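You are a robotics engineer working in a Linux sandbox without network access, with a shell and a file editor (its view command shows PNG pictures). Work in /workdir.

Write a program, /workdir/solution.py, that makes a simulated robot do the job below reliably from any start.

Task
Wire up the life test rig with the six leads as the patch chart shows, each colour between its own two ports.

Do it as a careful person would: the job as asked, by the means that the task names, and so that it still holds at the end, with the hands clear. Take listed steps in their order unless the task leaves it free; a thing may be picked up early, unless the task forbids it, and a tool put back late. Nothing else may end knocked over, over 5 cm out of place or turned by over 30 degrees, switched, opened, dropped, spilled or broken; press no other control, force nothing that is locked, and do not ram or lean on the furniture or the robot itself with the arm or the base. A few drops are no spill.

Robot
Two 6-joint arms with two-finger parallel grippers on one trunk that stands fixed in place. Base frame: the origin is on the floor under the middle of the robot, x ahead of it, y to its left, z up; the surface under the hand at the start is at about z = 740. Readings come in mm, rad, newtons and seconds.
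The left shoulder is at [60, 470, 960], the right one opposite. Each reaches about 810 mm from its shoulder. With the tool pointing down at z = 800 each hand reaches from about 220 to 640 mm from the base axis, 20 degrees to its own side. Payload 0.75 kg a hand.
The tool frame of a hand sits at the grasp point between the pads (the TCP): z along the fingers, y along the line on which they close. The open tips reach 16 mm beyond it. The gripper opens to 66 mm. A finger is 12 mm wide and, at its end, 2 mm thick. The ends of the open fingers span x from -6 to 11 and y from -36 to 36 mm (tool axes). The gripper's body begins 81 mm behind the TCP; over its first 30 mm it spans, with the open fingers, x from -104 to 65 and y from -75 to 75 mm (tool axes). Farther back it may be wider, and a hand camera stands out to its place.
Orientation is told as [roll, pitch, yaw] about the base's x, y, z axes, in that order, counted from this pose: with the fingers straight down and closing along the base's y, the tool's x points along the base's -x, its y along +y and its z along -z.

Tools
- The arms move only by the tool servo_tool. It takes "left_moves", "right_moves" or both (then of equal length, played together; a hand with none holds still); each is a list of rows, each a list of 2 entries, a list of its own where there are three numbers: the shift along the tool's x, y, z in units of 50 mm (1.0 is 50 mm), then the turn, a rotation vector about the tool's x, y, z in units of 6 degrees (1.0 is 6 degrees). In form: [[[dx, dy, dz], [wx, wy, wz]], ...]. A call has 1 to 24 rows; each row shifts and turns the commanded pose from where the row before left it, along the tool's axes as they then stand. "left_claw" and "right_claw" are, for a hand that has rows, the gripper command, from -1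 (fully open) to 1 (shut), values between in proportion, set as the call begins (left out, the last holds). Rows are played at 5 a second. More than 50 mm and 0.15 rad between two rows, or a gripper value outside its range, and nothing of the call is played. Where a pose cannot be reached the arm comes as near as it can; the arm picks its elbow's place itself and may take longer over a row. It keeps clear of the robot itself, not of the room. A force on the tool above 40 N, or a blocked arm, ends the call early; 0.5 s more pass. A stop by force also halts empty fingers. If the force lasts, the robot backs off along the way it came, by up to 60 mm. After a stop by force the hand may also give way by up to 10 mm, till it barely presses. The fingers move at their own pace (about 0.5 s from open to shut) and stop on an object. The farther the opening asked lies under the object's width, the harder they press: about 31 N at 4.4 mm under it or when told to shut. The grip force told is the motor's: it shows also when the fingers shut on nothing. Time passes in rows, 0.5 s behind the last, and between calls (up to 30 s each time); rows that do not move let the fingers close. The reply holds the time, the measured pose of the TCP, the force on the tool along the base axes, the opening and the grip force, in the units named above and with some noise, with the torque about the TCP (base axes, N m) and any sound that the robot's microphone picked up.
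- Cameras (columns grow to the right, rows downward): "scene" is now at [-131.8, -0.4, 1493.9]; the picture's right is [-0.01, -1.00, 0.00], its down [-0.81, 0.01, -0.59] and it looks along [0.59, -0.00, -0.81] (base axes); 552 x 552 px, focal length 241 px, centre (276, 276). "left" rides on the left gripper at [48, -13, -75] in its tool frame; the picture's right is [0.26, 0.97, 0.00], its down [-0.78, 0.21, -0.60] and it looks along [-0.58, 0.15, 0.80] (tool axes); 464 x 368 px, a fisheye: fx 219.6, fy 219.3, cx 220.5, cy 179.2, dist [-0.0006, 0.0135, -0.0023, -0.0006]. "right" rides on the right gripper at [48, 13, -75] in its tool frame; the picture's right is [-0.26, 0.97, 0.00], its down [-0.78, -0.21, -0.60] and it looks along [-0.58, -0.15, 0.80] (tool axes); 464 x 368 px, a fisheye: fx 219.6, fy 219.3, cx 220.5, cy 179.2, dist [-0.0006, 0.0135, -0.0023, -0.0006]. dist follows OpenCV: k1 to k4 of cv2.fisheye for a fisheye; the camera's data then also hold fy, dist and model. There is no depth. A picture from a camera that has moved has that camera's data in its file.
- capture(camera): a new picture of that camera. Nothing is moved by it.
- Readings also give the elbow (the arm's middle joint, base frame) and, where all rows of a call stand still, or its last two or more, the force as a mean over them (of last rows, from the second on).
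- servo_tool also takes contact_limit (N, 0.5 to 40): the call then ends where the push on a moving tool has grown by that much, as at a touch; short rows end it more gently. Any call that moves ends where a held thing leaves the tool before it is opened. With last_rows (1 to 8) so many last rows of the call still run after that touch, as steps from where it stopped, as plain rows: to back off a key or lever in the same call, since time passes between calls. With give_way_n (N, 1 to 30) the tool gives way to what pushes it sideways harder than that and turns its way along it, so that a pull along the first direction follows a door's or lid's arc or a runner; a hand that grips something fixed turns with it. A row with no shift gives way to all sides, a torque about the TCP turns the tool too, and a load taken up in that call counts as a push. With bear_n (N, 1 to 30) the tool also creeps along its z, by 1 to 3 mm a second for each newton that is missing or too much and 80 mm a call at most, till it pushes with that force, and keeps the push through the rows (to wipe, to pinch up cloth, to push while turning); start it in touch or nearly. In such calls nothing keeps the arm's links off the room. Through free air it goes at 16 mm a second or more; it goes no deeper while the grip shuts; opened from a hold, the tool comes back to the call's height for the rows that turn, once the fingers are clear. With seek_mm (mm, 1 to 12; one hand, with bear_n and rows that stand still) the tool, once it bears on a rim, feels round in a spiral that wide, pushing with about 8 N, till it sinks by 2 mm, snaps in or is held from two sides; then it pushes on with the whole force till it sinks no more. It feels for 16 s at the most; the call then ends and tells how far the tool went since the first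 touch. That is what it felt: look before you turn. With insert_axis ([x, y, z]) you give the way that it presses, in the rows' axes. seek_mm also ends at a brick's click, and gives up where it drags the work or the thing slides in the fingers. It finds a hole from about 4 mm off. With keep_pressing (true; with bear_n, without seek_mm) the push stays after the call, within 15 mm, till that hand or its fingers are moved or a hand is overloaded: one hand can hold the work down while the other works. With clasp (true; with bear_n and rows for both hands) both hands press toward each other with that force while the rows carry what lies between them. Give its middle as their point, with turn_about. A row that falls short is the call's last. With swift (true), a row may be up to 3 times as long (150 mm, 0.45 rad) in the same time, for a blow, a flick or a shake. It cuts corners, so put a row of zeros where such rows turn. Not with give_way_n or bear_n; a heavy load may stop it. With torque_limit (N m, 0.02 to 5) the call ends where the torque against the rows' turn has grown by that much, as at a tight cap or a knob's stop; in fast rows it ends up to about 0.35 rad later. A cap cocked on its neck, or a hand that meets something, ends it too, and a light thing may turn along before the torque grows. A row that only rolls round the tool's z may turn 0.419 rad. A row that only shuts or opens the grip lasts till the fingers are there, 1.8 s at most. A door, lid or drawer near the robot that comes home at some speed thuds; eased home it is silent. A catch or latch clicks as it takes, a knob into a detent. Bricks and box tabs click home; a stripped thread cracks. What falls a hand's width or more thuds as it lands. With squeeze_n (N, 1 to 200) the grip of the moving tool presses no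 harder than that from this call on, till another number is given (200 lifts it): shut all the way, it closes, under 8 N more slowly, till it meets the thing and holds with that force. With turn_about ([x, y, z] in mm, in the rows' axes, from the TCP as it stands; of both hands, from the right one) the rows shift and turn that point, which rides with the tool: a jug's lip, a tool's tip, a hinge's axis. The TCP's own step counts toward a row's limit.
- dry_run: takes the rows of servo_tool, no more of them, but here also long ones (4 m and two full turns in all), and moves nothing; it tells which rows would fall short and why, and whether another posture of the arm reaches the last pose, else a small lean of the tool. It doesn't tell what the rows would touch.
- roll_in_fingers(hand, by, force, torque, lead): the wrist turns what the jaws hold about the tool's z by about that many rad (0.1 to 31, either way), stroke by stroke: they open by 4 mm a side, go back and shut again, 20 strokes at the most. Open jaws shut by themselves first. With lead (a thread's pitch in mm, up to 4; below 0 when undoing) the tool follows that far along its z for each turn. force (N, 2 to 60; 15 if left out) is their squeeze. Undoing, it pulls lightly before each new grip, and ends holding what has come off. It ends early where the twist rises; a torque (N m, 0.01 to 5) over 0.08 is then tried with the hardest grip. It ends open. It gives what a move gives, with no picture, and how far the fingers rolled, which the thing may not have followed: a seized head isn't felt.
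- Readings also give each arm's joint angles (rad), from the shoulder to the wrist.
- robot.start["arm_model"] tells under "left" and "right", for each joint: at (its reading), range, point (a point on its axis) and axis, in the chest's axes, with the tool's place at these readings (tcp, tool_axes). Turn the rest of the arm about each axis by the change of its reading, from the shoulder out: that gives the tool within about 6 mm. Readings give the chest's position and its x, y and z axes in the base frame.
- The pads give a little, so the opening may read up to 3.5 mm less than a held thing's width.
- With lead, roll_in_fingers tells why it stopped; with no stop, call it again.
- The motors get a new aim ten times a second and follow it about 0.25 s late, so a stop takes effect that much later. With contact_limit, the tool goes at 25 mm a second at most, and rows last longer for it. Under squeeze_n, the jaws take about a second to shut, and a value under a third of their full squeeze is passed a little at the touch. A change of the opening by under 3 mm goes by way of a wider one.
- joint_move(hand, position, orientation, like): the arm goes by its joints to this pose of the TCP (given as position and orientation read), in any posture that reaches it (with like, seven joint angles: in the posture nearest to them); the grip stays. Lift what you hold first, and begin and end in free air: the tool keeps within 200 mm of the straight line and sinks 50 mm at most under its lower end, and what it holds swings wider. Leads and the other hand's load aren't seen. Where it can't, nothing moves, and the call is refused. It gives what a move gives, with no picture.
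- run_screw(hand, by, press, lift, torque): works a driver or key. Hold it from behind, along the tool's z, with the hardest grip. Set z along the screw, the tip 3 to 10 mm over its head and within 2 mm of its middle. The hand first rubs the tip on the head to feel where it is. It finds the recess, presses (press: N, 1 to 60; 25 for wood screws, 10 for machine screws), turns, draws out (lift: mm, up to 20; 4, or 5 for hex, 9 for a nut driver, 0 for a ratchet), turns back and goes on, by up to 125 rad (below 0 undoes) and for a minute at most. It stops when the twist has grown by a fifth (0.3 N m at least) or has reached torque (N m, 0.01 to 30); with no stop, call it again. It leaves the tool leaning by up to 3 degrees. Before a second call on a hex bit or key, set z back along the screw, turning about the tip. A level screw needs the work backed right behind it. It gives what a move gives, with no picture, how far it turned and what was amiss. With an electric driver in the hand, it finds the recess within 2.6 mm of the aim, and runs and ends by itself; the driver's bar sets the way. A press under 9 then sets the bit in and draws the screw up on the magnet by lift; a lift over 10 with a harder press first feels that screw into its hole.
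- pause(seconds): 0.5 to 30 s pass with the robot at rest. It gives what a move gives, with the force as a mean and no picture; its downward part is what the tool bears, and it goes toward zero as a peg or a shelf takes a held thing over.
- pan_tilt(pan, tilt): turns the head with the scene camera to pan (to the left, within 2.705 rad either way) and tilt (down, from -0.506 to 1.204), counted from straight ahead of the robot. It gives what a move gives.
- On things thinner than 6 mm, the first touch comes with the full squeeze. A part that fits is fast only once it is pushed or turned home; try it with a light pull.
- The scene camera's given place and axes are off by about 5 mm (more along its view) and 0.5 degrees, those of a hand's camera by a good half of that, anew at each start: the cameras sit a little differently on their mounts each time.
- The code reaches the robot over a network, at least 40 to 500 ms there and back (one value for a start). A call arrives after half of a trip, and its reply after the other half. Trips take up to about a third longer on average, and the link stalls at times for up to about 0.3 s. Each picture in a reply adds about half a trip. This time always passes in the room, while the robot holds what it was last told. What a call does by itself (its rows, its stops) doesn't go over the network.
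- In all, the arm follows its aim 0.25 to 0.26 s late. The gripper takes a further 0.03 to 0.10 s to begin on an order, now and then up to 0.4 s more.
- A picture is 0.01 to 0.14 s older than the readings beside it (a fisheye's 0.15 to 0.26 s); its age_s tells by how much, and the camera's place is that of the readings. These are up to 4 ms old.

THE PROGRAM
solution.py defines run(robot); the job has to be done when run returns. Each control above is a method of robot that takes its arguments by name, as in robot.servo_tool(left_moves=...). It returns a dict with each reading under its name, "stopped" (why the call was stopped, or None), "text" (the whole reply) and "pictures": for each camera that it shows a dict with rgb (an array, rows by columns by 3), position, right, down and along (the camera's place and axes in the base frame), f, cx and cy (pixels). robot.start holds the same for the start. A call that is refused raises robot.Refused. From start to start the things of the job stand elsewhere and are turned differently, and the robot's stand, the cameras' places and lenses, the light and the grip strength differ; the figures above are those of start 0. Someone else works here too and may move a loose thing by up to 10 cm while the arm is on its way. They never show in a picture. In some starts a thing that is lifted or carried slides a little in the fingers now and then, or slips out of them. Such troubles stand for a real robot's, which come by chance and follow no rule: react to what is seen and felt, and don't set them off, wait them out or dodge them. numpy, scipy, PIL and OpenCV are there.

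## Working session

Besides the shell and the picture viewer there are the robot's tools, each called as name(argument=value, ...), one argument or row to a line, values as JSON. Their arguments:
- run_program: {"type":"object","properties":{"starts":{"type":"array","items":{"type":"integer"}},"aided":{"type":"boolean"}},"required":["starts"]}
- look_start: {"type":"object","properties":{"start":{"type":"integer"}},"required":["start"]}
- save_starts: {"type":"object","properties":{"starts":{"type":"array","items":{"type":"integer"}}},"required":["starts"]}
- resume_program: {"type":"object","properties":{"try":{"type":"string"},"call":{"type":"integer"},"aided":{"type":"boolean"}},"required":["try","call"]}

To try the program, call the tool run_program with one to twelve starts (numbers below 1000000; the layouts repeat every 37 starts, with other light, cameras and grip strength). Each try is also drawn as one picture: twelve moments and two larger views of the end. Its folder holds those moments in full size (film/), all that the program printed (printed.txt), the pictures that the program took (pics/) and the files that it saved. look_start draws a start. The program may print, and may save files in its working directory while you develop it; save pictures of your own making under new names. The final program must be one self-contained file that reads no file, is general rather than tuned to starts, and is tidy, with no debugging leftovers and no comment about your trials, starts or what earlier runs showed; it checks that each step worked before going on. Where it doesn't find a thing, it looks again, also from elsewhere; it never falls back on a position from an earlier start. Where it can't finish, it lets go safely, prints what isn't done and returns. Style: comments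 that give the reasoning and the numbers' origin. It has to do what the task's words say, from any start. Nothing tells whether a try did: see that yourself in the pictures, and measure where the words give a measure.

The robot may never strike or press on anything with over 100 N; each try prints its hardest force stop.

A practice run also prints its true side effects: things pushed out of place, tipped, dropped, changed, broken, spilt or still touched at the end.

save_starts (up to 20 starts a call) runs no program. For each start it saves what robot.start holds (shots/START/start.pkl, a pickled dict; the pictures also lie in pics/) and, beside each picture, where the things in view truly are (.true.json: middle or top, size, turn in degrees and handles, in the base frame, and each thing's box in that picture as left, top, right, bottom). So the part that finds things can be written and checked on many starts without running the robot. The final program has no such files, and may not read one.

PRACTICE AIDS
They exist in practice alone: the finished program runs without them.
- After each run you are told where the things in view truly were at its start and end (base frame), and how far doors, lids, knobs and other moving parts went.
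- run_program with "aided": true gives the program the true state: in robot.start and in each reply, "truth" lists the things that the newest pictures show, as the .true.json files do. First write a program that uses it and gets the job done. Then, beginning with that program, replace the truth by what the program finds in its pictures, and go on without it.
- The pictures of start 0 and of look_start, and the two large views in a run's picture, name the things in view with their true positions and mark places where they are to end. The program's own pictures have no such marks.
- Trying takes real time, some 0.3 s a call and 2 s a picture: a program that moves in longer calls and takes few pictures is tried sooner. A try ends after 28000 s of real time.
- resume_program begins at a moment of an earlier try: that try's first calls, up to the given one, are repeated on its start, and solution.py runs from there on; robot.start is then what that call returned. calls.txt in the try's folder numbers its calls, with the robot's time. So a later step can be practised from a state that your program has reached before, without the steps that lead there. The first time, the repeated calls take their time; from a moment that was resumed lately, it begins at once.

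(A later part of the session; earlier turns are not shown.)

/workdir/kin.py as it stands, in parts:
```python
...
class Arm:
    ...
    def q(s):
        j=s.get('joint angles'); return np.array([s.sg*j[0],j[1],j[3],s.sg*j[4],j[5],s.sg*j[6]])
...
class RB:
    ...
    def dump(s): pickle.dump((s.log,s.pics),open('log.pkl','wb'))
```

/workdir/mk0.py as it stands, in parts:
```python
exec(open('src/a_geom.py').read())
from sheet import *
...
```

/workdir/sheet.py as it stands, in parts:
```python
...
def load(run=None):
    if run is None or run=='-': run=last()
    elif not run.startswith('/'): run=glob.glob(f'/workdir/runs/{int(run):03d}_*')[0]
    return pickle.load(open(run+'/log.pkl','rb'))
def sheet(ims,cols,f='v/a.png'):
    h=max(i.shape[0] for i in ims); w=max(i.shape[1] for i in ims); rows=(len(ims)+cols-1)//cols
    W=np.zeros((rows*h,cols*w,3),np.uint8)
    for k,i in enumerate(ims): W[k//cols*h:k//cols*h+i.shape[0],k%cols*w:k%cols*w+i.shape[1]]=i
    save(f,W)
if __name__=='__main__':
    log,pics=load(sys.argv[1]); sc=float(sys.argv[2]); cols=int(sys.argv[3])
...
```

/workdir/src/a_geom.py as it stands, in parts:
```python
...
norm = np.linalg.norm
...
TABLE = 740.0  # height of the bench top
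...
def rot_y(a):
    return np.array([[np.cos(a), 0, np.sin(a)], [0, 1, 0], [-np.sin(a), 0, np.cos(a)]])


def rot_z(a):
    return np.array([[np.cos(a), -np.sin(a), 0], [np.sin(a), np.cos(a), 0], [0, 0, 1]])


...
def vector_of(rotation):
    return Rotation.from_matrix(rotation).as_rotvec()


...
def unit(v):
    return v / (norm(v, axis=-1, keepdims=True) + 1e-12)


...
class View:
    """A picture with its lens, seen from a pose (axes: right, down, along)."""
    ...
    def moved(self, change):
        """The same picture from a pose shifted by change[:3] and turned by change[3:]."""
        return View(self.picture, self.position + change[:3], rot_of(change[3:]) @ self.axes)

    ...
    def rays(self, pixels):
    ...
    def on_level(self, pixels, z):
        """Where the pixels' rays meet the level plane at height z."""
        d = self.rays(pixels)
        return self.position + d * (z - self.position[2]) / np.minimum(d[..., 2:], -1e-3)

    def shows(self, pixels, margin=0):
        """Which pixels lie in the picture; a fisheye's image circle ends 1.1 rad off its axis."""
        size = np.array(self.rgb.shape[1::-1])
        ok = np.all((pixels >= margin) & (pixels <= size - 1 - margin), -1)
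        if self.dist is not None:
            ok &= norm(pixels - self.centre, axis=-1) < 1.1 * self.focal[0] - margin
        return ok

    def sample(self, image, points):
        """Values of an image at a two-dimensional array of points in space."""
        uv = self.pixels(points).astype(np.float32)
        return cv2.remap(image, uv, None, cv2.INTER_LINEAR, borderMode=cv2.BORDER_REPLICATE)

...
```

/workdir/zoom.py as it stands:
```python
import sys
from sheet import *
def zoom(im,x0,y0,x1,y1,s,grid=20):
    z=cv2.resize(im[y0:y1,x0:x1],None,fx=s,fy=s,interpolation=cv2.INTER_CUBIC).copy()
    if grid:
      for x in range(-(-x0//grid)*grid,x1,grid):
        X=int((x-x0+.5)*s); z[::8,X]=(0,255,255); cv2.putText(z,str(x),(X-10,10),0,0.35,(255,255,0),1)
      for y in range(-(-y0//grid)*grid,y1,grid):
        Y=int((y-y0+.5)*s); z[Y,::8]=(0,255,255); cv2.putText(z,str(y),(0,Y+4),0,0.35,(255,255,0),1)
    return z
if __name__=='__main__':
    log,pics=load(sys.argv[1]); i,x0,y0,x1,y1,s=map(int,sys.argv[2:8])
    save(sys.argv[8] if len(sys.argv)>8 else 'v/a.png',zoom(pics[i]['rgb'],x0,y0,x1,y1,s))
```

View /workdir/v/a.png

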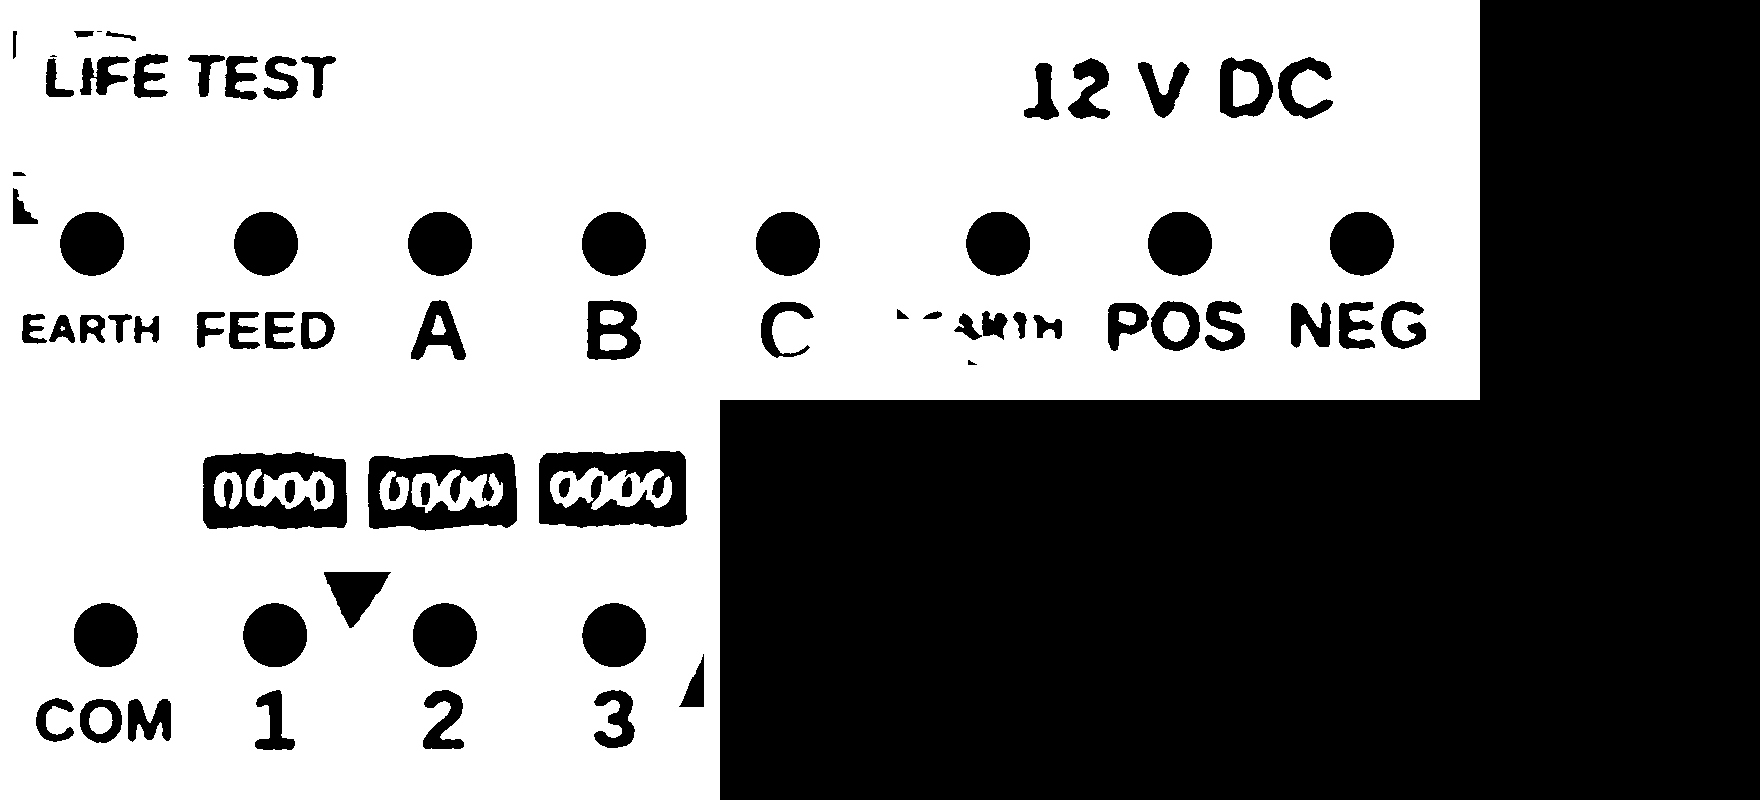

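```bash
cd /workdir; cat > src/c_box.py <<'E'
class Box:
    """One of the three units. Its own axes: x to the back, y to the left, origin mid-panel."""

    def __init__(self, name, size, pitch, row, ports, ink):
        self.name, self.size, self.ink = name, np.array(size, float), ink
        middle = (len(ports) - 1) / 2
        self.ports = {p: np.array([row, (middle - i) * pitch, 0.0]) for i, p in enumerate(ports)}
        self.pose = np.zeros(3)  # x, y and yaw
        # A mark is a word, a port or a display: letters under 2.5 mm apart run together.
        words = cv2.dilate((ink > 0.5).astype(np.uint8), np.ones((1, int(2.5 * INK_SCALE)), np.uint8))
        self.marks = []
        for x, y, w, h, _ in cv2.connectedComponentsWithStats(words)[2][1:]:
            centre = (np.array(ink.shape) / 2 - [y + h / 2, x + w / 2]) / INK_SCALE
            self.marks.append((np.r_[centre, 0.0], np.array([h + 5 * INK_SCALE, w + 2.5 * INK_SCALE, 0]) / 2 / INK_SCALE))

    @property
    def top(self):
        return TABLE + self.size[2]

    def to_base(self, points, pose=None):
        x, y, yaw = self.pose if pose is None else pose
        return np.asarray(points) @ rot_z(yaw).T + [x, y, self.top]

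    def to_own(self, points):
        return (np.asarray(points) - [*self.pose[:2], self.top]) @ rot_z(self.pose[2])

    def port(self, name):
        return self.to_base(self.ports[name])

    def distance(self, points):
        """How far points lie outside the box's outline, seen from above (negative inside)."""
        over = np.abs(self.to_own(points)[..., :2]) - self.size[:2] / 2
        return norm(np.maximum(over, 0), axis=-1) + np.minimum(over.max(-1), 0)

    def ink_at(self, own):
        place = (np.array(self.ink.shape) - 1) / 2 - own[..., :2] * INK_SCALE
        return cv2.remap(self.ink, place[..., ::-1].astype(np.float32), None, cv2.INTER_LINEAR)


def peak_of(score, y, x):
    """The place of a local maximum, to a fraction of a pixel."""
    def vertex(a, b, c):
        return float(np.clip((a - c) / (2 * (a - 2 * b + c) - 1e-9), -0.5, 0.5))
    return np.array([x + vertex(*score[y, x - 1:x + 2]), y + vertex(*score[y - 1:y + 2, x])])


RING = np.array([[a, b, 0] for a in (-1, 0, 1) for b in (-1, 0, 1) if a or b], float)


def match_marks(view, boxes, reach, keep=1):
    """Look for each mark within `reach` pixels of where this view should show it.

    Gives (box, the mark's place on it, pixel, correlation), for up to `keep` places a mark.
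    A mark that a finger, a lead or a plug covers correlates badly and drops out.
    """
    border = reach + 2
    grey = cv2.copyMakeBorder(cv2.GaussianBlur(view.grey(), (0, 0), 0.6), *[border] * 4, cv2.BORDER_REPLICATE)
    found = []
    for box in boxes:
        if view.position[2] < box.top + 15:
            continue
        for centre, half in box.marks:
            outline = view.pixels(box.to_base(centre + RING * half))
            if not view.shows(outline, 1).all() or min(cv2.minAreaRect(outline.astype(np.float32))[1]) < 4.5:
                continue
            (x0, y0), (x1, y1) = np.floor(outline.min(0)).astype(int), np.ceil(outline.max(0)).astype(int) + 1
            fine = 2 if (x1 - x0) * (y1 - y0) > 900 else 4
            grid = np.meshgrid(*[(np.arange(a * fine, b * fine) + 0.5) / fine - 0.5 for a, b in ((x0, x1), (y0, y1))])
            own = box.to_own(view.on_level(np.stack(grid, -1), box.top))
            inside = np.all(np.abs(own - centre)[..., :2] < half[:2], -1).astype(np.float32)
            patch, mask = (cv2.resize(a, (x1 - x0, y1 - y0), interpolation=cv2.INTER_AREA)
                           for a in (box.ink_at(own) * inside, inside))
            patch = 1 - cv2.GaussianBlur(patch, (0, 0), 0.85, borderType=cv2.BORDER_CONSTANT)
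            area = grey[y0 + 1:y1 + 2 * border - 1, x0 + 1:x1 + 2 * border - 1]
            score = cv2.matchTemplate(area, patch, cv2.TM_CCOEFF_NORMED, mask=(mask > 0.7).astype(np.float32))
            score = np.nan_to_num(score, nan=0, posinf=0, neginf=0)
            tops = (score == cv2.dilate(score, np.ones((5, 5)))) & (score > 0.62) & (score < 1.001)
            places = sorted(np.argwhere(tops[1:-1, 1:-1]) + 1, key=lambda p: -score[p[0], p[1]])
            for y, x in places[:keep]:
                pixel = view.pixels(box.to_base(centre)) + peak_of(score, y, x) - (reach + 1)
                found.append((box, centre, pixel, float(score[y, x])))
    return found


def pixel_error(correlation):
    """A clean match is good to a quarter pixel; a partly covered one to about one."""
    return 0.2 + 3.0 * (1 - np.asarray(correlation))


def solve(residuals, spread, start=None, rounds=8, scale=2.0):
    """Least squares with a Gaussian prior round zero, in which outliers count less and less.

    `residuals` gives one row per observation, in units of its error; `spread` holds the
    prior's standard deviations. Gives the solution and its covariance.
    """
    spread = np.asarray(spread, float)
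    x = np.zeros(len(spread)) if start is None else np.array(start, float) / spread
    for k in range(rounds):
        r = residuals(x * spread)
        jac = np.stack([(residuals((x + 1e-3 * e) * spread) - r) / 1e-3 for e in np.eye(len(x))], -1)
        width = scale * max(1, 2 ** (rounds - 4 - k))
        weight = 1 / (1 + (r * r).mean(1) / width ** 2)
        info = np.einsum("n,nki,nkj->ij", weight, jac, jac) + np.eye(len(x))
        x = x - np.linalg.solve(info, np.einsum("n,nki,nk->i", weight, jac, r) + x)
    return x * spread, np.linalg.inv(info) * np.outer(spread, spread)


def common_turn(view, found, tolerance):
    """The turn of the camera that most matches agree on, tried from pairs of them."""
    want = unit(np.array([b.to_base(c) for b, c, _, _ in found]) - view.position)
    seen = view.rays([f[2] for f in found])
    mark = np.unique(want.round(6), axis=0, return_inverse=True)[1].ravel()
    worth = np.array([f[3] for f in found]) - 0.5
    best, answer = 0, None
    pairs = np.argwhere(np.triu((np.abs(np.arccos(np.clip(want @ want.T, -1, 1)) - np.arccos(np.clip(seen @ seen.T, -1, 1)))
                                 < tolerance) & (want @ want.T < np.cos(0.12))))
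    for pair in sorted(pairs, key=lambda p: -worth[p].sum())[:600]:
        u, _, vt = np.linalg.svd(want[pair].T @ seen[pair])
        turn = u @ np.diag([1, 1, np.linalg.det(u @ vt)]) @ vt
        fit = worth * np.maximum(0, 1 - (norm(seen @ turn.T - want, axis=1) / tolerance) ** 2)
        total = ndimage.maximum(fit, mark, np.unique(mark)).sum()
        if total > best and np.trace(turn) > 1 + 2 * np.cos(0.3):
            best, answer = total, (vector_of(turn), [f for f, w in zip(found, fit) if w > 0])
    return answer


def locate(view, boxes, shift, turn, trust=None):
    """Correct a view's pose by the print on the boxes.

    `shift` and `turn` tell how far off the pose may be. Gives the corrected view, the matches
    that bear it out and the pose's covariance, or None. With `trust`, marks on other boxes than
    that one count less, because the boxes' places are known less well than their print.
    """
    spread = np.r_[[shift] * 3, [turn] * 3]
    reach = int(view.focal[0] * (2.5 * turn + 2 * shift / 120)) + 3
    found = match_marks(view, boxes, min(reach, 60), keep=3)
    agreed = common_turn(view, found, 0.02 + shift / 400) if len(found) > 2 else None
    if agreed is None:
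        return None
    change, found = np.r_[0, 0, 0, agreed[0]], agreed[1]
    for reach in (7, 3, 2, 0):
        if len(found) < 3:
            return None
        points = np.array([b.to_base(c) for b, c, _, _ in found])
        pixels = np.array([f[2] for f in found])
        error = pixel_error([f[3] for f in found])[:, None]
        error = error + np.array([[0.4 * (trust is not None and f[0] is not trust)] for f in found])
        change, cov = solve(lambda c: (view.moved(c).pixels(points) - pixels) / error, spread, change)
        if reach:
            found = match_marks(view.moved(change), boxes, reach)
    view = view.moved(change)
    found = [f for f, miss in zip(found, norm(view.pixels(points) - pixels, axis=1)) if miss < 1.5]
    return (view, found, cov) if len(found) >= 4 else None
E
cat > mk1.py <<'E'
import pickle,numpy as np
T=pickle.load(open('tpl0.pkl','rb'))
R={'sample':[(44,168,52,101),(189,336,52,101),(20,162,310,348),(194,337,308,352),(409,469,298,362),(584,644,298,362),(758,819,298,362)],
'battery':[(144,232,55,121),(256,312,55,121),(337,456,55,121),(225,368,300,352),(408,550,300,352)],
'counter':[(201,688,50,130),(33,175,296,344),(253,298,288,352),(421,466,288,352),(591,638,288,352)]}
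for n,o in T.items():
    m=np.zeros_like(o['ink']); 
    for x0,x1,y0,y1 in R[n]: m[y0:y1,x0:x1]=1
    h,w=m.shape; u=(h/2-0.5-np.arange(h))/4; v=(w/2-0.5-np.arange(w))/4; N={'sample':5,'battery':3,'counter':4}[n]
    for i in range(N): m[np.hypot(u[:,None]-o['row'],v[None,:]+(i-(N-1)/2)*o['pitch'])<9]=1
    o['ink']*=m
T['battery']['ink'][310:348,47:189]=T['sample']['ink'][310:348,20:162]
pickle.dump(T,open('tpl1.pkl','wb'))
E
python3 mk1.py
cat > trk.py <<'E'
import sys,time,glob
exec(open('src/a_geom.py').read()); INK_SCALE=4; exec(open('src/c_box.py').read())
from sheet import sheet,pickle,save
np.set_printoptions(precision=2,suppress=True,linewidth=160)
PN={'sample':['EARTH','FEED','A','B','C'],'battery':['EARTH','POS','NEG'],'counter':['COM','1','2','3']}
def mk(f):
    T=pickle.load(open(f,'rb')); B=[]
    for n,o in T.items():
        b=Box(n,[o['D'],o['W'],o['H']],o['pitch'],o['row'],PN[n],o['ink']); b.pose=o['pose'].copy(); B.append(b)
    return T,B
if __name__=='__main__':
    T,B=mk(sys.argv[1]); print([len(b.marks) for b in B]); res=[]
    for run in ['007_start0','007_start37','007_start74','004_start0']:
        log,pics=pickle.load(open(f'runs/{run}/log.pkl','rb'))
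        for i,p in enumerate(pics):
            if p['tag']!='rig' and p['cam']!='scene': continue
            V=View(p); t=time.time(); r=locate(V,B,*((8,0.08) if p['cam']!='scene' else (4,0.01)))
            if r is None: print(run,i,p['cam'],None); continue
            W,f,cov=r; e=norm(W.pixels([b.to_base(c) for b,c,_,_ in f])-[x[2] for x in f],axis=1)
            if len(sys.argv)>2: print(run,i,p['cam'],len(f),'rms %.2f'%np.sqrt(np.mean(e**2)),W.position-V.position,np.degrees(vector_of(W.axes@V.axes.T)),'tool',np.degrees(vector_of(V.axes.T@W.axes)),'%.1fs'%(time.time()-t))
            res.append((run,i,p,W.position,W.axes,[(B.index(b),c,px,s) for b,c,px,s in f]))
    pickle.dump(res,open('trk.pkl','wb'))
E
python3 trk.py tpl1.pkl v | cut -c5-
```

```text
 10, 11]
start0 0 right 15 rms 0.15 [ 7.77 -2.55  1.78] [-6.3  -0.31  9.36] tool [  4.23   2.01 -10.26] 0.7s
start0 1 right 9 rms 0.13 [ 5.86 -4.85  0.06] [-5.67 -0.23  8.9 ] tool [  2.41  -1.72 -10.13] 0.5s
start0 2 right 8 rms 0.23 [  0.01 -11.71  -8.91] [-5.87 -3.06  9.21] tool [ -4.75   1.38 -10.21] 0.4s
start0 3 right 6 rms 0.23 [ -7.84  -8.14 -11.36] [-5.39 -2.45  8.93] tool [-5.31 -2.   -9.09] 0.5s
start0 4 right 5 rms 0.41 [-7.19 -6.19 -5.06] [-5.54 -2.1   8.15] tool [-6.05  4.09 -6.94] 0.5s
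start0 5 right 24 rms 0.24 [ -2.33  -3.22 -11.28] [-6.73 -2.6   4.91] tool [-4.47 -3.06 -6.85] 1.3s
start0 6 right 24 rms 0.30 [-0.39  1.84 -4.79] [-6.8  -2.09  3.88] tool [ 1.37 -4.89 -6.31] 1.3s
start0 7 right 15 rms 0.39 [ -1.81  -1.06 -10.74] [-7.46 -0.7   5.78] tool [-2.76 -3.24 -8.45] 1.0s
start0 8 right 22 rms 0.34 [ 3.43  2.94 -3.48] [-7.54 -1.16  5.28] tool [ 3.37 -2.64 -8.23] 1.4s
start0 9 right 14 rms 0.35 [ 3.2  -0.2  -5.17] [-8.06 -1.29  6.6 ] tool [  1.36  -0.37 -10.4 ] 0.9s
start0 10 right 8 rms 0.28 [-2.61  6.78 -5.5 ] [-7.96 -1.22  8.74] tool [ 3.24  7.35 -8.75] 0.7s
start0 11 right 9 rms 0.43 [ 1.93  3.42 -0.25] [-8.75 -3.27  6.47] tool [-2.5   6.56 -8.93] 0.5s
start0 12 right 13 rms 0.35 [ 2.2   4.26 -5.92] [-8.5  -3.29  6.25] tool [  2.74   2.66 -10.37] 0.5s
start0 13 right 9 rms 0.48 [-3.98  8.94 -7.  ] [-8.14 -4.41  6.97] tool [ 2.68  6.63 -9.12] 0.4s
start0 14 right None
start0 15 right 15 rms 0.48 [2.24 5.07 3.66] [-7.04 -4.37  7.73] tool [-2.19  7.66 -8.06] 0.7s
start0 16 right 12 rms 0.37 [-8.87 11.24 -5.11] [-4.66 -3.23 10.66] tool [ 5.05  9.29 -5.83] 0.7s
start0 17 right 23 rms 0.37 [ 8.13 -3.52 -5.06] [-7.36 -2.39  6.38] tool [-0.1  -0.98 -9.98] 1.3s
start0 18 left 6 rms 0.18 [-8.    0.96  1.28] [-3.4   1.44  5.6 ] tool [-1.4   0.61 -6.53] 0.4s
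start0 19 left 4 rms 0.08 [-7.33  1.44 -1.34] [-3.46  0.93  4.58] tool [-0.9  -1.75 -5.48] 0.4s
start0 20 left 4 rms 0.12 [-1.97  4.23  0.93] [-3.39  2.42  3.55] tool [ 3.24 -0.07 -4.41] 0.5s
start0 21 left None
start0 22 left None
start0 23 left 5 rms 0.15 [-9.06  0.17  6.42] [-3.6   0.3   2.97] tool [ 1.25 -1.35 -4.3 ] 0.6s
start0 24 left 10 rms 0.37 [-3.07  2.35  0.45] [-4.12  2.31  3.9 ] tool [-0.55 -1.64 -5.88] 1.1s
start0 25 left 4 rms 0.09 [-1.3  -0.21  2.75] [-4.15  2.9   3.82] tool [ 1.39 -0.17 -6.19] 0.7s
start0 26 left 10 rms 0.24 [ 2.95  2.61 -1.92] [-4.73  1.7   4.63] tool [-0.97  3.98 -5.47] 0.5s
start0 27 left None
start0 28 left 15 rms 0.65 [-0.43  2.32  1.11] [-4.79  3.27  3.68] tool [-0.43  1.54 -6.68] 0.9s
start0 29 left 15 rms 0.56 [1.92 4.57 0.52] [-4.85  3.04  3.54] tool [-1.18  3.45 -5.65] 0.6s
start0 30 left 11 rms 0.63 [1.52 2.24 1.54] [-4.36  3.74  4.31] tool [-0.75  3.6  -6.17] 0.7s
start0 31 left 14 rms 0.62 [-1.79  3.25  0.25] [-4.31  4.41  3.56] tool [ 3.14  3.98 -5.  ] 0.7s
start0 32 left 10 rms 0.59 [1.68 2.19 1.68] [-3.37  3.02  5.05] tool [-2.86  4.13 -4.57] 0.5s
start0 33 left 15 rms 0.32 [-4.34  0.9   1.86] [-4.39  3.13  3.4 ] tool [ 1.74 -1.13 -6.03] 1.0s
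start0 34 scene None
start37 0 right 14 rms 0.15 [ 5.56 -5.65  0.19] [-6.47 -0.23  9.11] tool [  4.41   1.85 -10.1 ] 0.8s
start37 1 right 9 rms 0.12 [ 5.07 -5.45  0.26] [-6.15 -0.09  8.47] tool [ 2.81 -2.1  -9.86] 0.7s
start37 2 right 7 rms 0.13 [-3.08 -7.51 -9.49] [-5.78 -3.1   8.42] tool [-4.76  1.01 -9.5 ] 0.4s
start37 3 right 4 rms 0.20 [ -8.71  -7.92 -10.7 ] [-5.27 -1.74  8.54] tool [-4.52 -2.22 -8.85] 0.5s
start37 4 right None
start37 5 right 22 rms 0.23 [ -3.45  -0.92 -11.36] [-6.82 -2.36  4.73] tool [-4.22 -3.24 -6.8 ] 1.3s
start37 6 right 25 rms 0.28 [-2.53  1.47 -4.61] [-6.89 -2.03  3.68] tool [ 1.48 -5.02 -6.14] 0.9s
start37 7 right 15 rms 0.35 [-2.89 -1.04 -9.96] [-7.29 -1.05  4.58] tool [-3.04 -3.61 -7.28] 1.0s
start37 8 right 21 rms 0.34 [ 0.52  1.25 -4.35] [-7.83 -1.43  5.34] tool [ 3.37 -2.94 -8.48] 0.9s
start37 9 right 12 rms 0.25 [ 0.51  0.25 -6.51] [-8.22 -1.26  6.05] tool [  1.4   -0.89 -10.15] 0.6s
start37 10 right 8 rms 0.29 [-3.29  6.74 -8.47] [-7.92 -1.4   7.95] tool [ 2.92  6.7  -8.63] 0.6s
start37 11 right 11 rms 0.40 [ 1.55  6.19 -2.16] [-8.79 -2.69  5.85] tool [-2.1   5.8  -8.99] 0.4s
start37 12 right 13 rms 0.38 [ 0.42  3.8  -8.31] [-8.25 -2.93  6.15] tool [ 2.88  2.7  -9.95] 0.5s
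start37 13 right 9 rms 0.48 [ -5.13   9.3  -11.77] [-8.18 -4.23  6.56] tool [ 2.78  6.27 -8.98] 0.3s
start37 14 right 7 rms 0.42 [-3.94  7.78 -8.46] [-6.71 -5.94  6.78] tool [ 1.    5.82 -9.56] 0.4s
start37 15 right 18 rms 0.46 [ 0.88  7.42 -0.24] [-7.05 -4.58  6.73] tool [-2.6   6.73 -7.99] 0.6s
start37 16 right 11 rms 0.16 [-10.33   9.88  -8.32] [-4.6  -3.37 10.05] tool [ 4.83  8.71 -5.87] 0.5s
start37 17 right 22 rms 0.28 [ 5.13 -3.02 -4.83] [-7.71 -2.56  5.81] tool [-0.26 -1.59 -9.86] 0.9s
start37 18 left 7 rms 0.22 [-1.01 -1.84  2.1 ] [-3.59  2.01  4.97] tool [-1.14 -0.13 -6.35] 0.3s
start37 19 left 4 rms 0.08 [-4.33 -2.69 -0.68] [-3.04  0.62  4.32] tool [-0.94 -1.33 -5.07] 0.3s
start37 20 left 5 rms 0.15 [-1.72  1.83  2.93] [-3.31  2.48  3.5 ] tool [ 3.27  0.   -4.32] 0.4s
start37 21 left None
start37 22 left None
start37 23 left None
start37 24 left 10 rms 0.36 [-0.76 -0.66  1.96] [-3.83  2.09  3.4 ] tool [-0.53 -1.59 -5.27] 0.9s
start37 25 left 4 rms 0.10 [ 0.26 -2.27  5.45] [-3.83  2.71  4.03] tool [ 1.31  0.24 -6.04] 0.7s
start37 26 left 10 rms 0.23 [3.2  2.01 0.76] [-4.48  1.4   4.8 ] tool [-1.18  4.16 -5.13] 0.5s
start37 27 left None
start37 28 left 13 rms 0.50 [1.42 0.67 3.67] [-4.76  3.27  3.6 ] tool [-0.4   1.51 -6.62] 0.7s
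start37 29 left 14 rms 0.48 [1.34 3.39 3.6 ] [-4.67  2.83  4.01] tool [-1.34  3.96 -5.33] 0.5s
start37 30 left 14 rms 0.75 [1.29 0.26 4.72] [-4.01  3.56  4.28] tool [-0.65  3.68 -5.76] 0.6s
start37 31 left 13 rms 0.64 [-1.53  2.03  3.07] [-4.08  4.17  3.91] tool [ 2.9   4.27 -4.76] 0.5s
start37 32 left 11 rms 0.65 [3.63 1.35 4.73] [-3.33  3.1   5.31] tool [-2.82  4.43 -4.62] 0.5s
start37 33 left 16 rms 0.41 [-1.62 -0.94  6.07] [-3.85  3.14  3.22] tool [ 1.9  -0.88 -5.54] 1.2s
start37 34 scene None
start74 0 right 15 rms 0.15 [ 5.36 -4.03  5.2 ] [-5.92 -0.24  9.49] tool [  3.93   2.35 -10.21] 0.7s
start74 1 right 11 rms 0.12 [ 5.67 -2.7   4.67] [-5.51 -0.08  8.76] tool [ 2.35 -1.53 -9.96] 0.7s
start74 2 right 7 rms 0.15 [-3.8  -6.8  -5.51] [-5.49 -3.96  8.94] tool [-5.56  1.79 -9.57] 0.3s
start74 3 right 4 rms 0.18 [-7.83 -6.93 -7.58] [-4.99 -2.67  8.75] tool [-5.36 -1.57 -8.8 ] 0.4s
start74 4 right None
start74 5 right 22 rms 0.26 [-2.92 -0.32 -6.4 ] [-6.44 -2.93  5.15] tool [-4.72 -2.57 -6.91] 1.4s
start74 6 right 24 rms 0.30 [-2.21  3.39 -0.22] [-6.21 -2.19  4.03] tool [ 0.95 -4.42 -6.25] 1.5s
start74 7 right 13 rms 0.44 [-2.46 -0.09 -4.7 ] [-6.99 -1.53  5.09] tool [-3.46 -2.97 -7.5 ] 1.1s
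start74 8 right 20 rms 0.37 [0.16 3.12 0.45] [-7.22 -1.61  5.77] tool [ 2.81 -2.36 -8.63] 1.2s
start74 9 right 10 rms 0.18 [-0.12  0.38 -0.82] [-7.69 -1.5   6.64] tool [  1.    -0.08 -10.22] 0.8s
start74 10 right 8 rms 0.33 [-6.39  5.34 -4.13] [-7.67 -1.99  8.69] tool [ 2.42  7.53 -8.71] 0.7s
start74 11 right 11 rms 0.43 [-2.6   6.41  1.68] [-8.8  -3.34  6.4 ] tool [-2.62  6.49 -8.97] 0.4s
start74 12 right 13 rms 0.32 [-2.06  2.64 -4.02] [-7.81 -3.37  6.73] tool [  2.32   3.36 -10.05] 0.7s
start74 13 right 9 rms 0.45 [-7.71  7.25 -8.18] [-7.85 -4.68  7.17] tool [ 2.33  6.97 -8.99] 0.4s
start74 14 right 9 rms 0.61 [-6.28  5.33 -4.39] [-6.39 -5.6   7.47] tool [ 1.11  6.54 -9.15] 0.5s
start74 15 right 17 rms 0.43 [-2.3   7.1   3.43] [-6.58 -5.27  7.06] tool [-3.29  7.2  -7.63] 0.7s
start74 16 right 12 rms 0.41 [-10.6    7.36  -3.02] [-4.12 -2.73 10.56] tool [ 4.64  9.38 -5.14] 0.6s
start74 17 right 21 rms 0.23 [ 4.65 -2.8   0.6 ] [-7.13 -2.83  6.35] tool [-0.72 -0.88 -9.89] 1.1s
start74 18 left 7 rms 0.20 [-2.37 -0.04  3.19] [-3.74  2.04  5.25] tool [-1.22 -0.1  -6.65] 0.2s
start74 19 left 4 rms 0.12 [-4.18 -1.35  2.46] [-2.99  0.69  4.52] tool [-0.85 -1.28 -5.24] 0.2s
start74 20 left None
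start74 21 left None
start74 22 left None
start74 23 left 5 rms 0.19 [-7.48 -0.43  8.84] [-3.82 -0.04  3.02] tool [ 1.   -1.58 -4.5 ] 0.5s
start74 24 left 10 rms 0.36 [-1.02  0.88  3.58] [-3.98  2.25  3.62] tool [-0.5  -1.68 -5.56] 0.9s
start74 25 left 4 rms 0.06 [-0.19 -1.42  6.02] [-4.35  2.77  4.05] tool [ 1.2  -0.12 -6.44] 0.6s
start74 26 left 10 rms 0.23 [1.74 1.97 0.59] [-4.84  1.44  4.86] tool [-1.25  4.13 -5.52] 0.4s
start74 27 left None
start74 28 left 13 rms 0.51 [0.22 1.98 4.36] [-4.92  3.45  3.68] tool [-0.34  1.48 -6.88] 0.7s
start74 29 left 15 rms 0.50 [1.34 4.78 2.86] [-5.05  3.07  3.73] tool [-1.33  3.61 -5.83] 0.5s
start74 30 left 11 rms 0.62 [0.25 2.12 5.27] [-4.21  3.92  4.42] tool [-0.57  3.76 -6.18] 0.6s
start74 31 left 14 rms 0.60 [-2.76  2.55  3.14] [-4.4   4.16  3.84] tool [ 2.89  4.12 -5.1 ] 0.7s
start74 32 left 11 rms 0.60 [2.31 3.1  4.18] [-3.52  3.17  5.33] tool [-2.97  4.36 -4.8 ] 0.5s
start74 33 left 15 rms 0.35 [-2.31 -0.75  7.43] [-4.08  3.14  3.54] tool [ 1.83 -0.82 -5.92] 0.8s
start74 34 scene None
start0 3 scene None
start0 5 scene None
start0 6 right 24 rms 0.24 [ 0.29 -5.22 -8.31] [-6.57 -2.78  6.07] tool [-4.36 -0.86 -8.25] 1.1s
start0 7 right 24 rms 0.27 [ 2.32 -0.52 -6.53] [-7.27 -2.15  4.84] tool [-0.37 -3.21 -8.4 ] 1.3s
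start0 8 right 21 rms 0.24 [  1.    -2.94 -10.12] [-7.1  -1.26  6.48] tool [-3.26 -2.55 -8.77] 1.3s
start0 9 right 14 rms 0.21 [ 2.13 -1.15 -5.33] [-8.23 -1.55  6.2 ] tool [  0.03  -0.39 -10.41] 1.0s
start0 10 right 14 rms 0.37 [-1.14  5.64 -3.52] [-8.71 -1.75  7.84] tool [  2.83   5.58 -10.07] 0.6s
start0 11 right 7 rms 0.22 [-5.32  8.15 -4.94] [-5.33 -3.27 10.93] tool [ 1.64  9.46 -8.15] 0.4s
start0 12 scene None
start0 13 left 20 rms 0.41 [-3.3   3.18  5.52] [-4.08  3.19  3.34] tool [ 4.12 -0.52 -4.55] 1.1s
start0 14 left 20 rms 0.30 [-3.53  1.86  1.71] [-4.33  2.61  3.41] tool [ 1.5  -1.84 -5.62] 1.3s
start0 15 left 8 rms 0.34 [-3.35 -0.34  1.61] [-4.74  3.3   4.14] tool [ 2.26  0.1  -6.74] 0.9s
start0 16 left 9 rms 0.70 [0.43 2.79 1.02] [-4.75  3.33  4.59] tool [ 0.    3.46 -6.54] 0.7s
start0 17 left 9 rms 0.36 [2.22 2.7  1.23] [-4.37  2.82  4.72] tool [-1.24  3.49 -5.97] 0.6s
```

```bash
cd /workdir; cat > ba2.py <<'E'
import sys
from trk import *
from scipy.sparse import lil_matrix
T,B=mk(sys.argv[1]); res=[r for r in pickle.load(open('trk.pkl','rb')) if len(r[5])>=8 and r[2]['cam']!='scene']
mid={}
for bi,b in enumerate(B):
    for c,_ in b.marks: mid[(bi,tuple(c))]=len(mid)
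nm=len(mid); nv=len(res)
V=[View(r[2],r[3],r[4]) for r in res]
# params: per box (dx,dy,dyaw,dH), per mark (du,dv), per view 6
def pts(x):
    P=np.zeros((nm,3)); O=np.zeros((nm,3))
    for (bi,c),k in mid.items():
        b=B[bi]; e=x[4*bi:4*bi+4]; O[k]=np.array(c)+[*x[12+2*k:14+2*k],0]; P[k]=b.to_base(O[k],b.pose+e[:3])+[0,0,e[3]]
    return P,O
idx=[np.array([mid[(f[0],tuple(f[1]))] for f in r[5]]) for r in res]
px=[np.array([f[2] for f in r[5]]) for r in res]; er=[pixel_error([f[3] for f in r[5]])[:,None] for r in res]
o=12+2*nm
def F(x):
    P,O=pts(x); r=[]
    for i in range(nv):
        e=x[o+6*i:o+6*i+6]; W=V[i].moved(e); r+=list(((W.pixels(P[idx[i]])-px[i])/er[i]).ravel()); r+=list((W.position-res[i][2]['position'])/60)
    r+=list(x[12:o]/3)+[x[3]/0.01,x[0]/.01,x[1]/.01,x[2]/.0001]
    return np.array(r)
def jac(x):
    r0=F(x); J=np.zeros((len(r0),len(x)))
    for k in range(o):
        d=np.zeros(len(x)); d[k]=1e-5; J[:,k]=(F(x+d)-r0)/1e-5
    for k in range(6):
        d=np.zeros(len(x)); d[o+k::6]=1e-5; c=(F(x+d)-r0)/1e-5; a=0
        for i in range(nv): n=2*len(idx[i])+3; J[a:a+n,o+6*i+k]=c[a:a+n]; a+=n
    return r0,J
x=np.zeros(o+6*nv)
for it in range(4):
    r,J=jac(x); w=1/(1+r*r/2); x-=np.linalg.solve((J.T*w)@J,(J.T*w)@r); print(np.sqrt(np.mean(r*r)))
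P,O=pts(x); print(x[:12].reshape(3,4))
out={}; ims=[]
for bi,(n,t) in enumerate(T.items()):
    b=B[bi]; ks=[k for (j,c),k in mid.items() if j==bi]; C=np.array([c for (j,c),k in mid.items() if j==bi])
    ports=np.array([O[ks[np.argmin(norm(C-p,axis=1))]] for p in b.ports.values()])
    a=np.polyfit(ports[:,1],ports[:,0],1)[0]; pitch=-np.polyfit(np.arange(len(ports)),ports[:,1],1)[0]
    print(n,'pitch',pitch,'ports',ports[:,:2].ravel())
    e=x[4*bi:4*bi+4]; pose=b.pose+e[:3]; cen=b.to_base(ports.mean(0),pose); pose[2]-=a; pose[:2]=(cen-rot_z(pose[2])@[t['row'],0,0])[:2]; H=t['H']+e[3]
    h,w=t['ink'].shape; u=(h/2-0.5-np.arange(h))/4; v=(w/2-0.5-np.arange(w))/4
    L=np.stack(np.broadcast_arrays(u[:,None],v[None,:],H),-1)@rot_z(pose[2]).T+[*pose[:2],740]
    num=np.zeros((h,w)); den=np.zeros((h,w))+1e-12
    for i in range(nv):
        W=V[i].moved(x[o+6*i:o+6*i+6]); g=W.sample(W.grey(),L); uv=W.pixels(L)
        Jm=np.stack([np.gradient(uv,axis=0),np.gradient(uv,axis=1)],-1)[::8,::8]; s=cv2.resize(np.linalg.svd(Jm,compute_uv=False)[...,1],(w,h))*4
        bg=cv2.morphologyEx(g,cv2.MORPH_CLOSE,np.ones((85,85))); g=g/np.maximum(bg,1)
        for f in res[i][5]:
            if f[0]!=bi or f[3]<0.8: continue
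            half=[hh for c,hh in b.marks if tuple(c)==tuple(f[1])][0]
            m=(np.abs(u-f[1][0])<half[0])[:,None]&(np.abs(v-f[1][1])<half[1]-0.5)[None,:]
            wt=m*s**4*(1 if res[i][2]['cam']=='right' else 0.3); num+=g*wt; den+=wt
    av=np.where(den>1e-9,num/den,1); ims.append(np.dstack([np.clip(av*255,0,255)]*3).astype(np.uint8))
    ink=(av<0.6).astype(np.float32)
    for i in range(len(ports)):
        r=np.hypot(u[:,None]-t['row'],v[None,:]+(i-(len(ports)-1)/2)*pitch); print('  disc r %.2f'%np.sqrt((ink[(r<10.5)&(r>4)].sum()/16+np.pi*16)/np.pi),end=''); ink[r<10.5]=0; ink[r<8]=1
    print(' H',H,pose)
    out[n]=dict(t,ink=ink,pose=pose,H=H,pitch=pitch,av=av); ims.append(np.dstack([255-ink*255]*3).astype(np.uint8))
pickle.dump(out,open(sys.argv[2],'wb')); sheet(ims,2)
E
python3 ba2.py tpl1.pkl tpl2.pkl >/dev/null; python3 trk.py tpl2.pkl | head -1; python3 ba2.py tpl2.pkl tpl3.pkl
```

```text
[12, 11, 14]
0.2607220564668357
0.177939194728776
0.17777786071849816
0.1777798706062496
[[ 0.   -0.   -0.    0.  ]
 [ 0.14 -0.04  0.    0.02]
 [ 0.05 -0.18 -0.    0.01]]
sample pitch 43.329428843362145 ports [-10.92  86.7  -10.92  43.09 -10.94  -0.14 -10.96 -43.36 -11.   -86.73]
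  disc r 8.03  disc r 8.01  disc r 7.98  disc r 7.97  disc r 8.01 H 45.05173147490926 [466.47 -65.86   0.07]
battery pitch 45.45023854710908 ports [-10.94  45.45 -10.89  -0.01 -10.89 -45.45]
  disc r 7.94  disc r 7.95  disc r 7.99 H 60.08753381798341 [613.78  -0.33   0.02]
counter pitch 42.212699266486815 ports [ -8.81  63.38  -8.79  20.95  -8.82 -21.09  -8.79 -63.31]
  disc r 7.97  disc r 7.92  disc r 7.98  disc r 7.90 H 60.030704719753224 [ 606.43 -195.21   -0.06]
```

View /workdir/v/a.png

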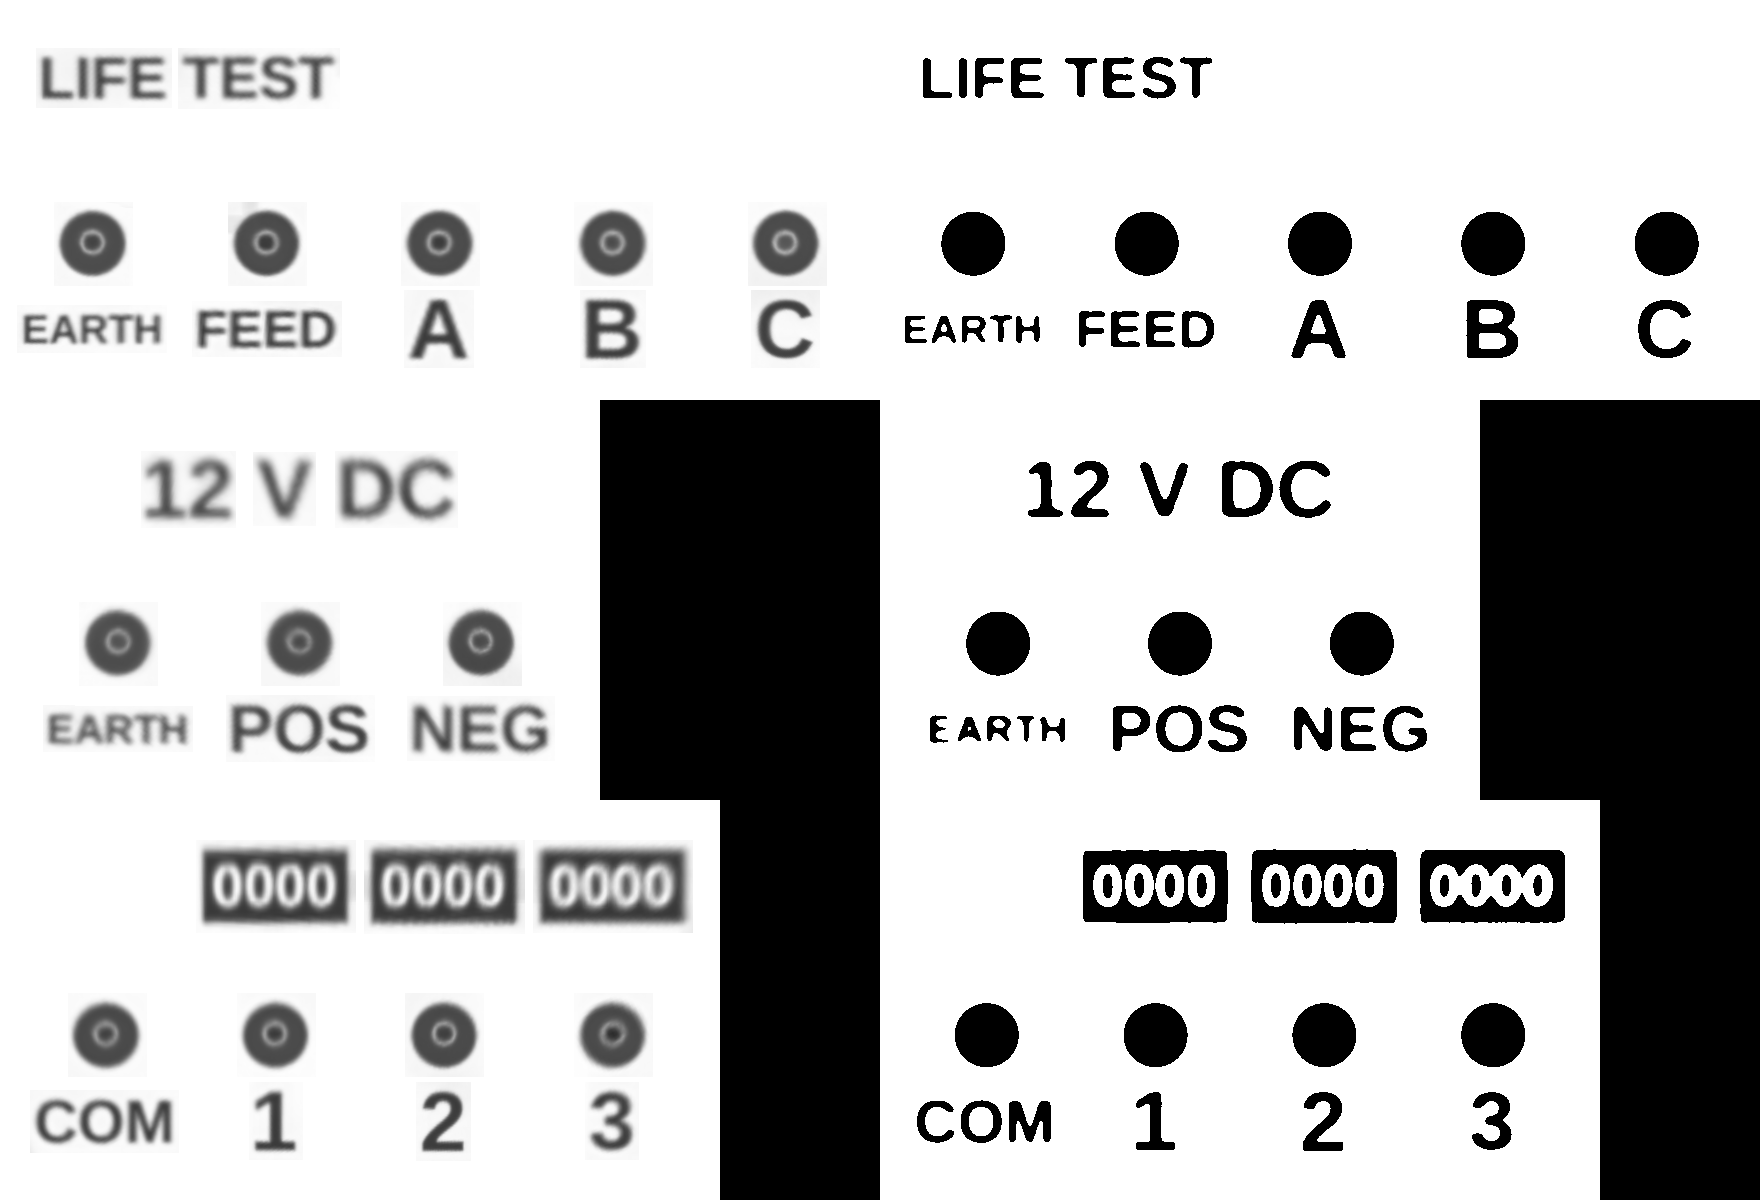

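```bash
cd /workdir; cat > mk3.py <<'E'
from trk import *
T=pickle.load(open('tpl3.pkl','rb'))
for n,t in T.items():
    av=t['av']; sh=av+1.0*(av-cv2.GaussianBlur(av,(0,0),2.5)); ink=(sh<0.64).astype(np.float32)
    h,w=ink.shape; u=(h/2-0.5-np.arange(h))/4; v=(w/2-0.5-np.arange(w))/4; N=len(PN[n])
    for i in range(N):
        r=np.hypot(u[:,None]-t['row'],v[None,:]+(i-(N-1)/2)*t['pitch']); ink[r<10]=0; ink[r<8]=1
    t['ink']=ink
pickle.dump(T,open('tpl4.pkl','wb'))
E
python3 mk3.py; python3 trk.py tpl4.pkl | head -1
cat > errm.py <<'E'
from trk import *
import kin
res=[r for r in pickle.load(open('trk.pkl','rb')) if len(r[5])>=8 and r[2]['cam']!='scene']
def chain(h,st):
    sg=1 if h=='right' else -1; j=st[h+'_joint angles']; q=np.array([sg*j[0],j[1],j[3],sg*j[4],j[5],sg*j[6]]); S=np.array([60,-470*sg,960.])
    A=rot_z(q[0]); E=S+A@rot_y(q[1]+kin.OFF)[:,2]*kin.L1; F=A@rot_y(q[1]+q[2]); W=E+F[:,2]*kin.L2; G=F@rot_z(q[3]); R=G@rot_y(q[4])@rot_z(q[5])
    return [UP,A[:,1],A[:,1],F[:,2],G[:,1],R[:,2]],[S,S,E,W,W,W],R,W+R[:,2]*kin.L3,q
def basis(r,model):
    p=r[2]; ax,pt,R,tcp,q=chain(p['cam'],p['state']); c=np.array(p['position']); cols=[];pri=[]
    if 'J' in model:
        for a,o in zip(ax,pt): cols.append(np.r_[np.cross(a,c-o),a]); pri.append(0.1)
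    if 'j' in model:
        for a,o in zip(ax,pt): cols.append(np.r_[np.cross(a,c-tcp),a]); pri.append(0.1)
    if 'T' in model:
        for a in R.T: cols.append(np.r_[a,0,0,0]); pri.append(5); cols.append(np.r_[0,0,0,a]); pri.append(0.05)
    if 'B' in model:
        for a in np.eye(3): cols.append(np.r_[a,0,0,0]); pri.append(10); cols.append(np.r_[np.cross(a,c-tcp),a]); pri.append(0.1)
    if 'G' in model:
        for a,o in list(zip(ax,pt))[1:5]:
            tq=np.cross(tcp-o,-UP)@a/500; cols.append(tq*np.r_[np.cross(a,c-o),a]); pri.append(0.05)
    return np.array(cols).T,np.array(pri)
for model in ['B','BT','JT','JTB','JTG','JTBG','JjTB','JjTBG']:
  for h in ('right','left'):
    rs=[r for r in res if r[2]['cam']==h and r[0].endswith('start0')]
    Y=np.array([np.r_[r[3]-r[2]['position'],vector_of(r[4]@View(r[2]).axes.T)] for r in rs]); X=np.array([basis(r,model)[0] for r in rs]); pri=basis(rs[0],model)[1]
    w=np.r_[1,1,1,200,200,200.]
    def fit(m):
        A=(X[m]*w[:,None]).reshape(-1,len(pri)); return np.linalg.solve(A.T@A+np.diag(1/pri**2),A.T@(Y[m]*w).ravel())
    e=np.array([Y[i]-X[i]@fit(np.arange(len(rs))!=i) for i in range(len(rs))]); x=fit(np.ones(len(rs),bool))
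    print(model,h,len(rs),'loo mm',e[:,:3].std(0),'deg',np.degrees(e[:,3:].std(0)), x*np.where(pri<1,57.3,1) if model in('JT','JTB') else '')
E
python3 errm.py
```

```text
[12, 9, 11]
B right 21 loo mm [ 6.28 10.65  4.29] deg [1.14 1.13 1.88] 
B left 12 loo mm [5.84 3.88 2.6 ] deg [0.43 0.6  0.63] 
BT right 21 loo mm [6.09 8.62 4.76] deg [1.24 0.98 2.03] 
BT left 12 loo mm [3.55 4.2  2.88] deg [0.64 0.55 0.73] 
JT right 21 loo mm [1.3  1.28 0.96] deg [0.3  0.26 0.44] [ 1.99  0.27 -0.12 -7.37  1.81 -1.36 -4.49  0.37 -0.97  0.41  3.92 -1.23]
JT left 12 loo mm [1.44 1.29 0.81] deg [0.22 0.22 0.22] [ 0.72 -0.96  0.9  -4.21 -0.64 -0.95  3.41  0.3   1.57 -0.27  2.26 -1.08]
JTB right 21 loo mm [1.07 1.1  1.1 ] deg [0.25 0.24 0.43] [ 1.64  0.38  0.04 -7.23  1.7  -2.23 -4.42 -0.05 -2.36  0.19  4.65 -0.63 -2.18 -0.43  3.88 -0.2   2.47 -0.02]
JTB left 12 loo mm [1.25 0.68 0.53] deg [0.15 0.15 0.2 ] [ 0.64 -0.28 -0.48 -3.92 -0.42 -1.01  2.07  0.23  1.51 -0.    1.42 -0.7  -3.95 -0.2   4.29  0.47 -2.31  0.45]
JTG right 21 loo mm [1.22 1.34 0.98] deg [0.37 0.23 0.46] 
JTG left 12 loo mm [1.43 1.33 0.72] deg [0.25 0.18 0.22] 
JTBG right 21 loo mm [1.07 1.1  1.01] deg [0.28 0.24 0.45] 
JTBG left 12 loo mm [1.23 0.73 0.54] deg [0.12 0.14 0.23] 
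JjTB right 21 loo mm [1.05 0.93 1.11] deg [0.28 0.23 0.4 ] 
JjTB left 12 loo mm [1.31 0.76 0.51] deg [0.16 0.15 0.21] 
JjTBG right 21 loo mm [1.08 0.95 1.03] deg [0.3  0.25 0.42] 
JjTBG left 12 loo mm [1.34 0.78 0.53] deg [0.14 0.14 0.23] 
```

```bash
cd /workdir; python3 -c "
from zoom import *
a=pickle.load(open('runs/007_start74/log.pkl','rb'))[1]; b=load('6')[1]; c=pickle.load(open('runs/007_start0/log.pkl','rb'))[1]
z=lambda p,x,y:zoom(p['rgb'],x,y,x+90,y+120,5,0)[::-1,::-1]
sheet([z(a[19],270,0),z(a[19],120,30),z(c[1],90,70),z(c[1],200,180),z(b[2],170,100),z(b[3],170,100),z(b[7],170,100),z(b[10],170,100)],4)"
```

```text
(no output)
```

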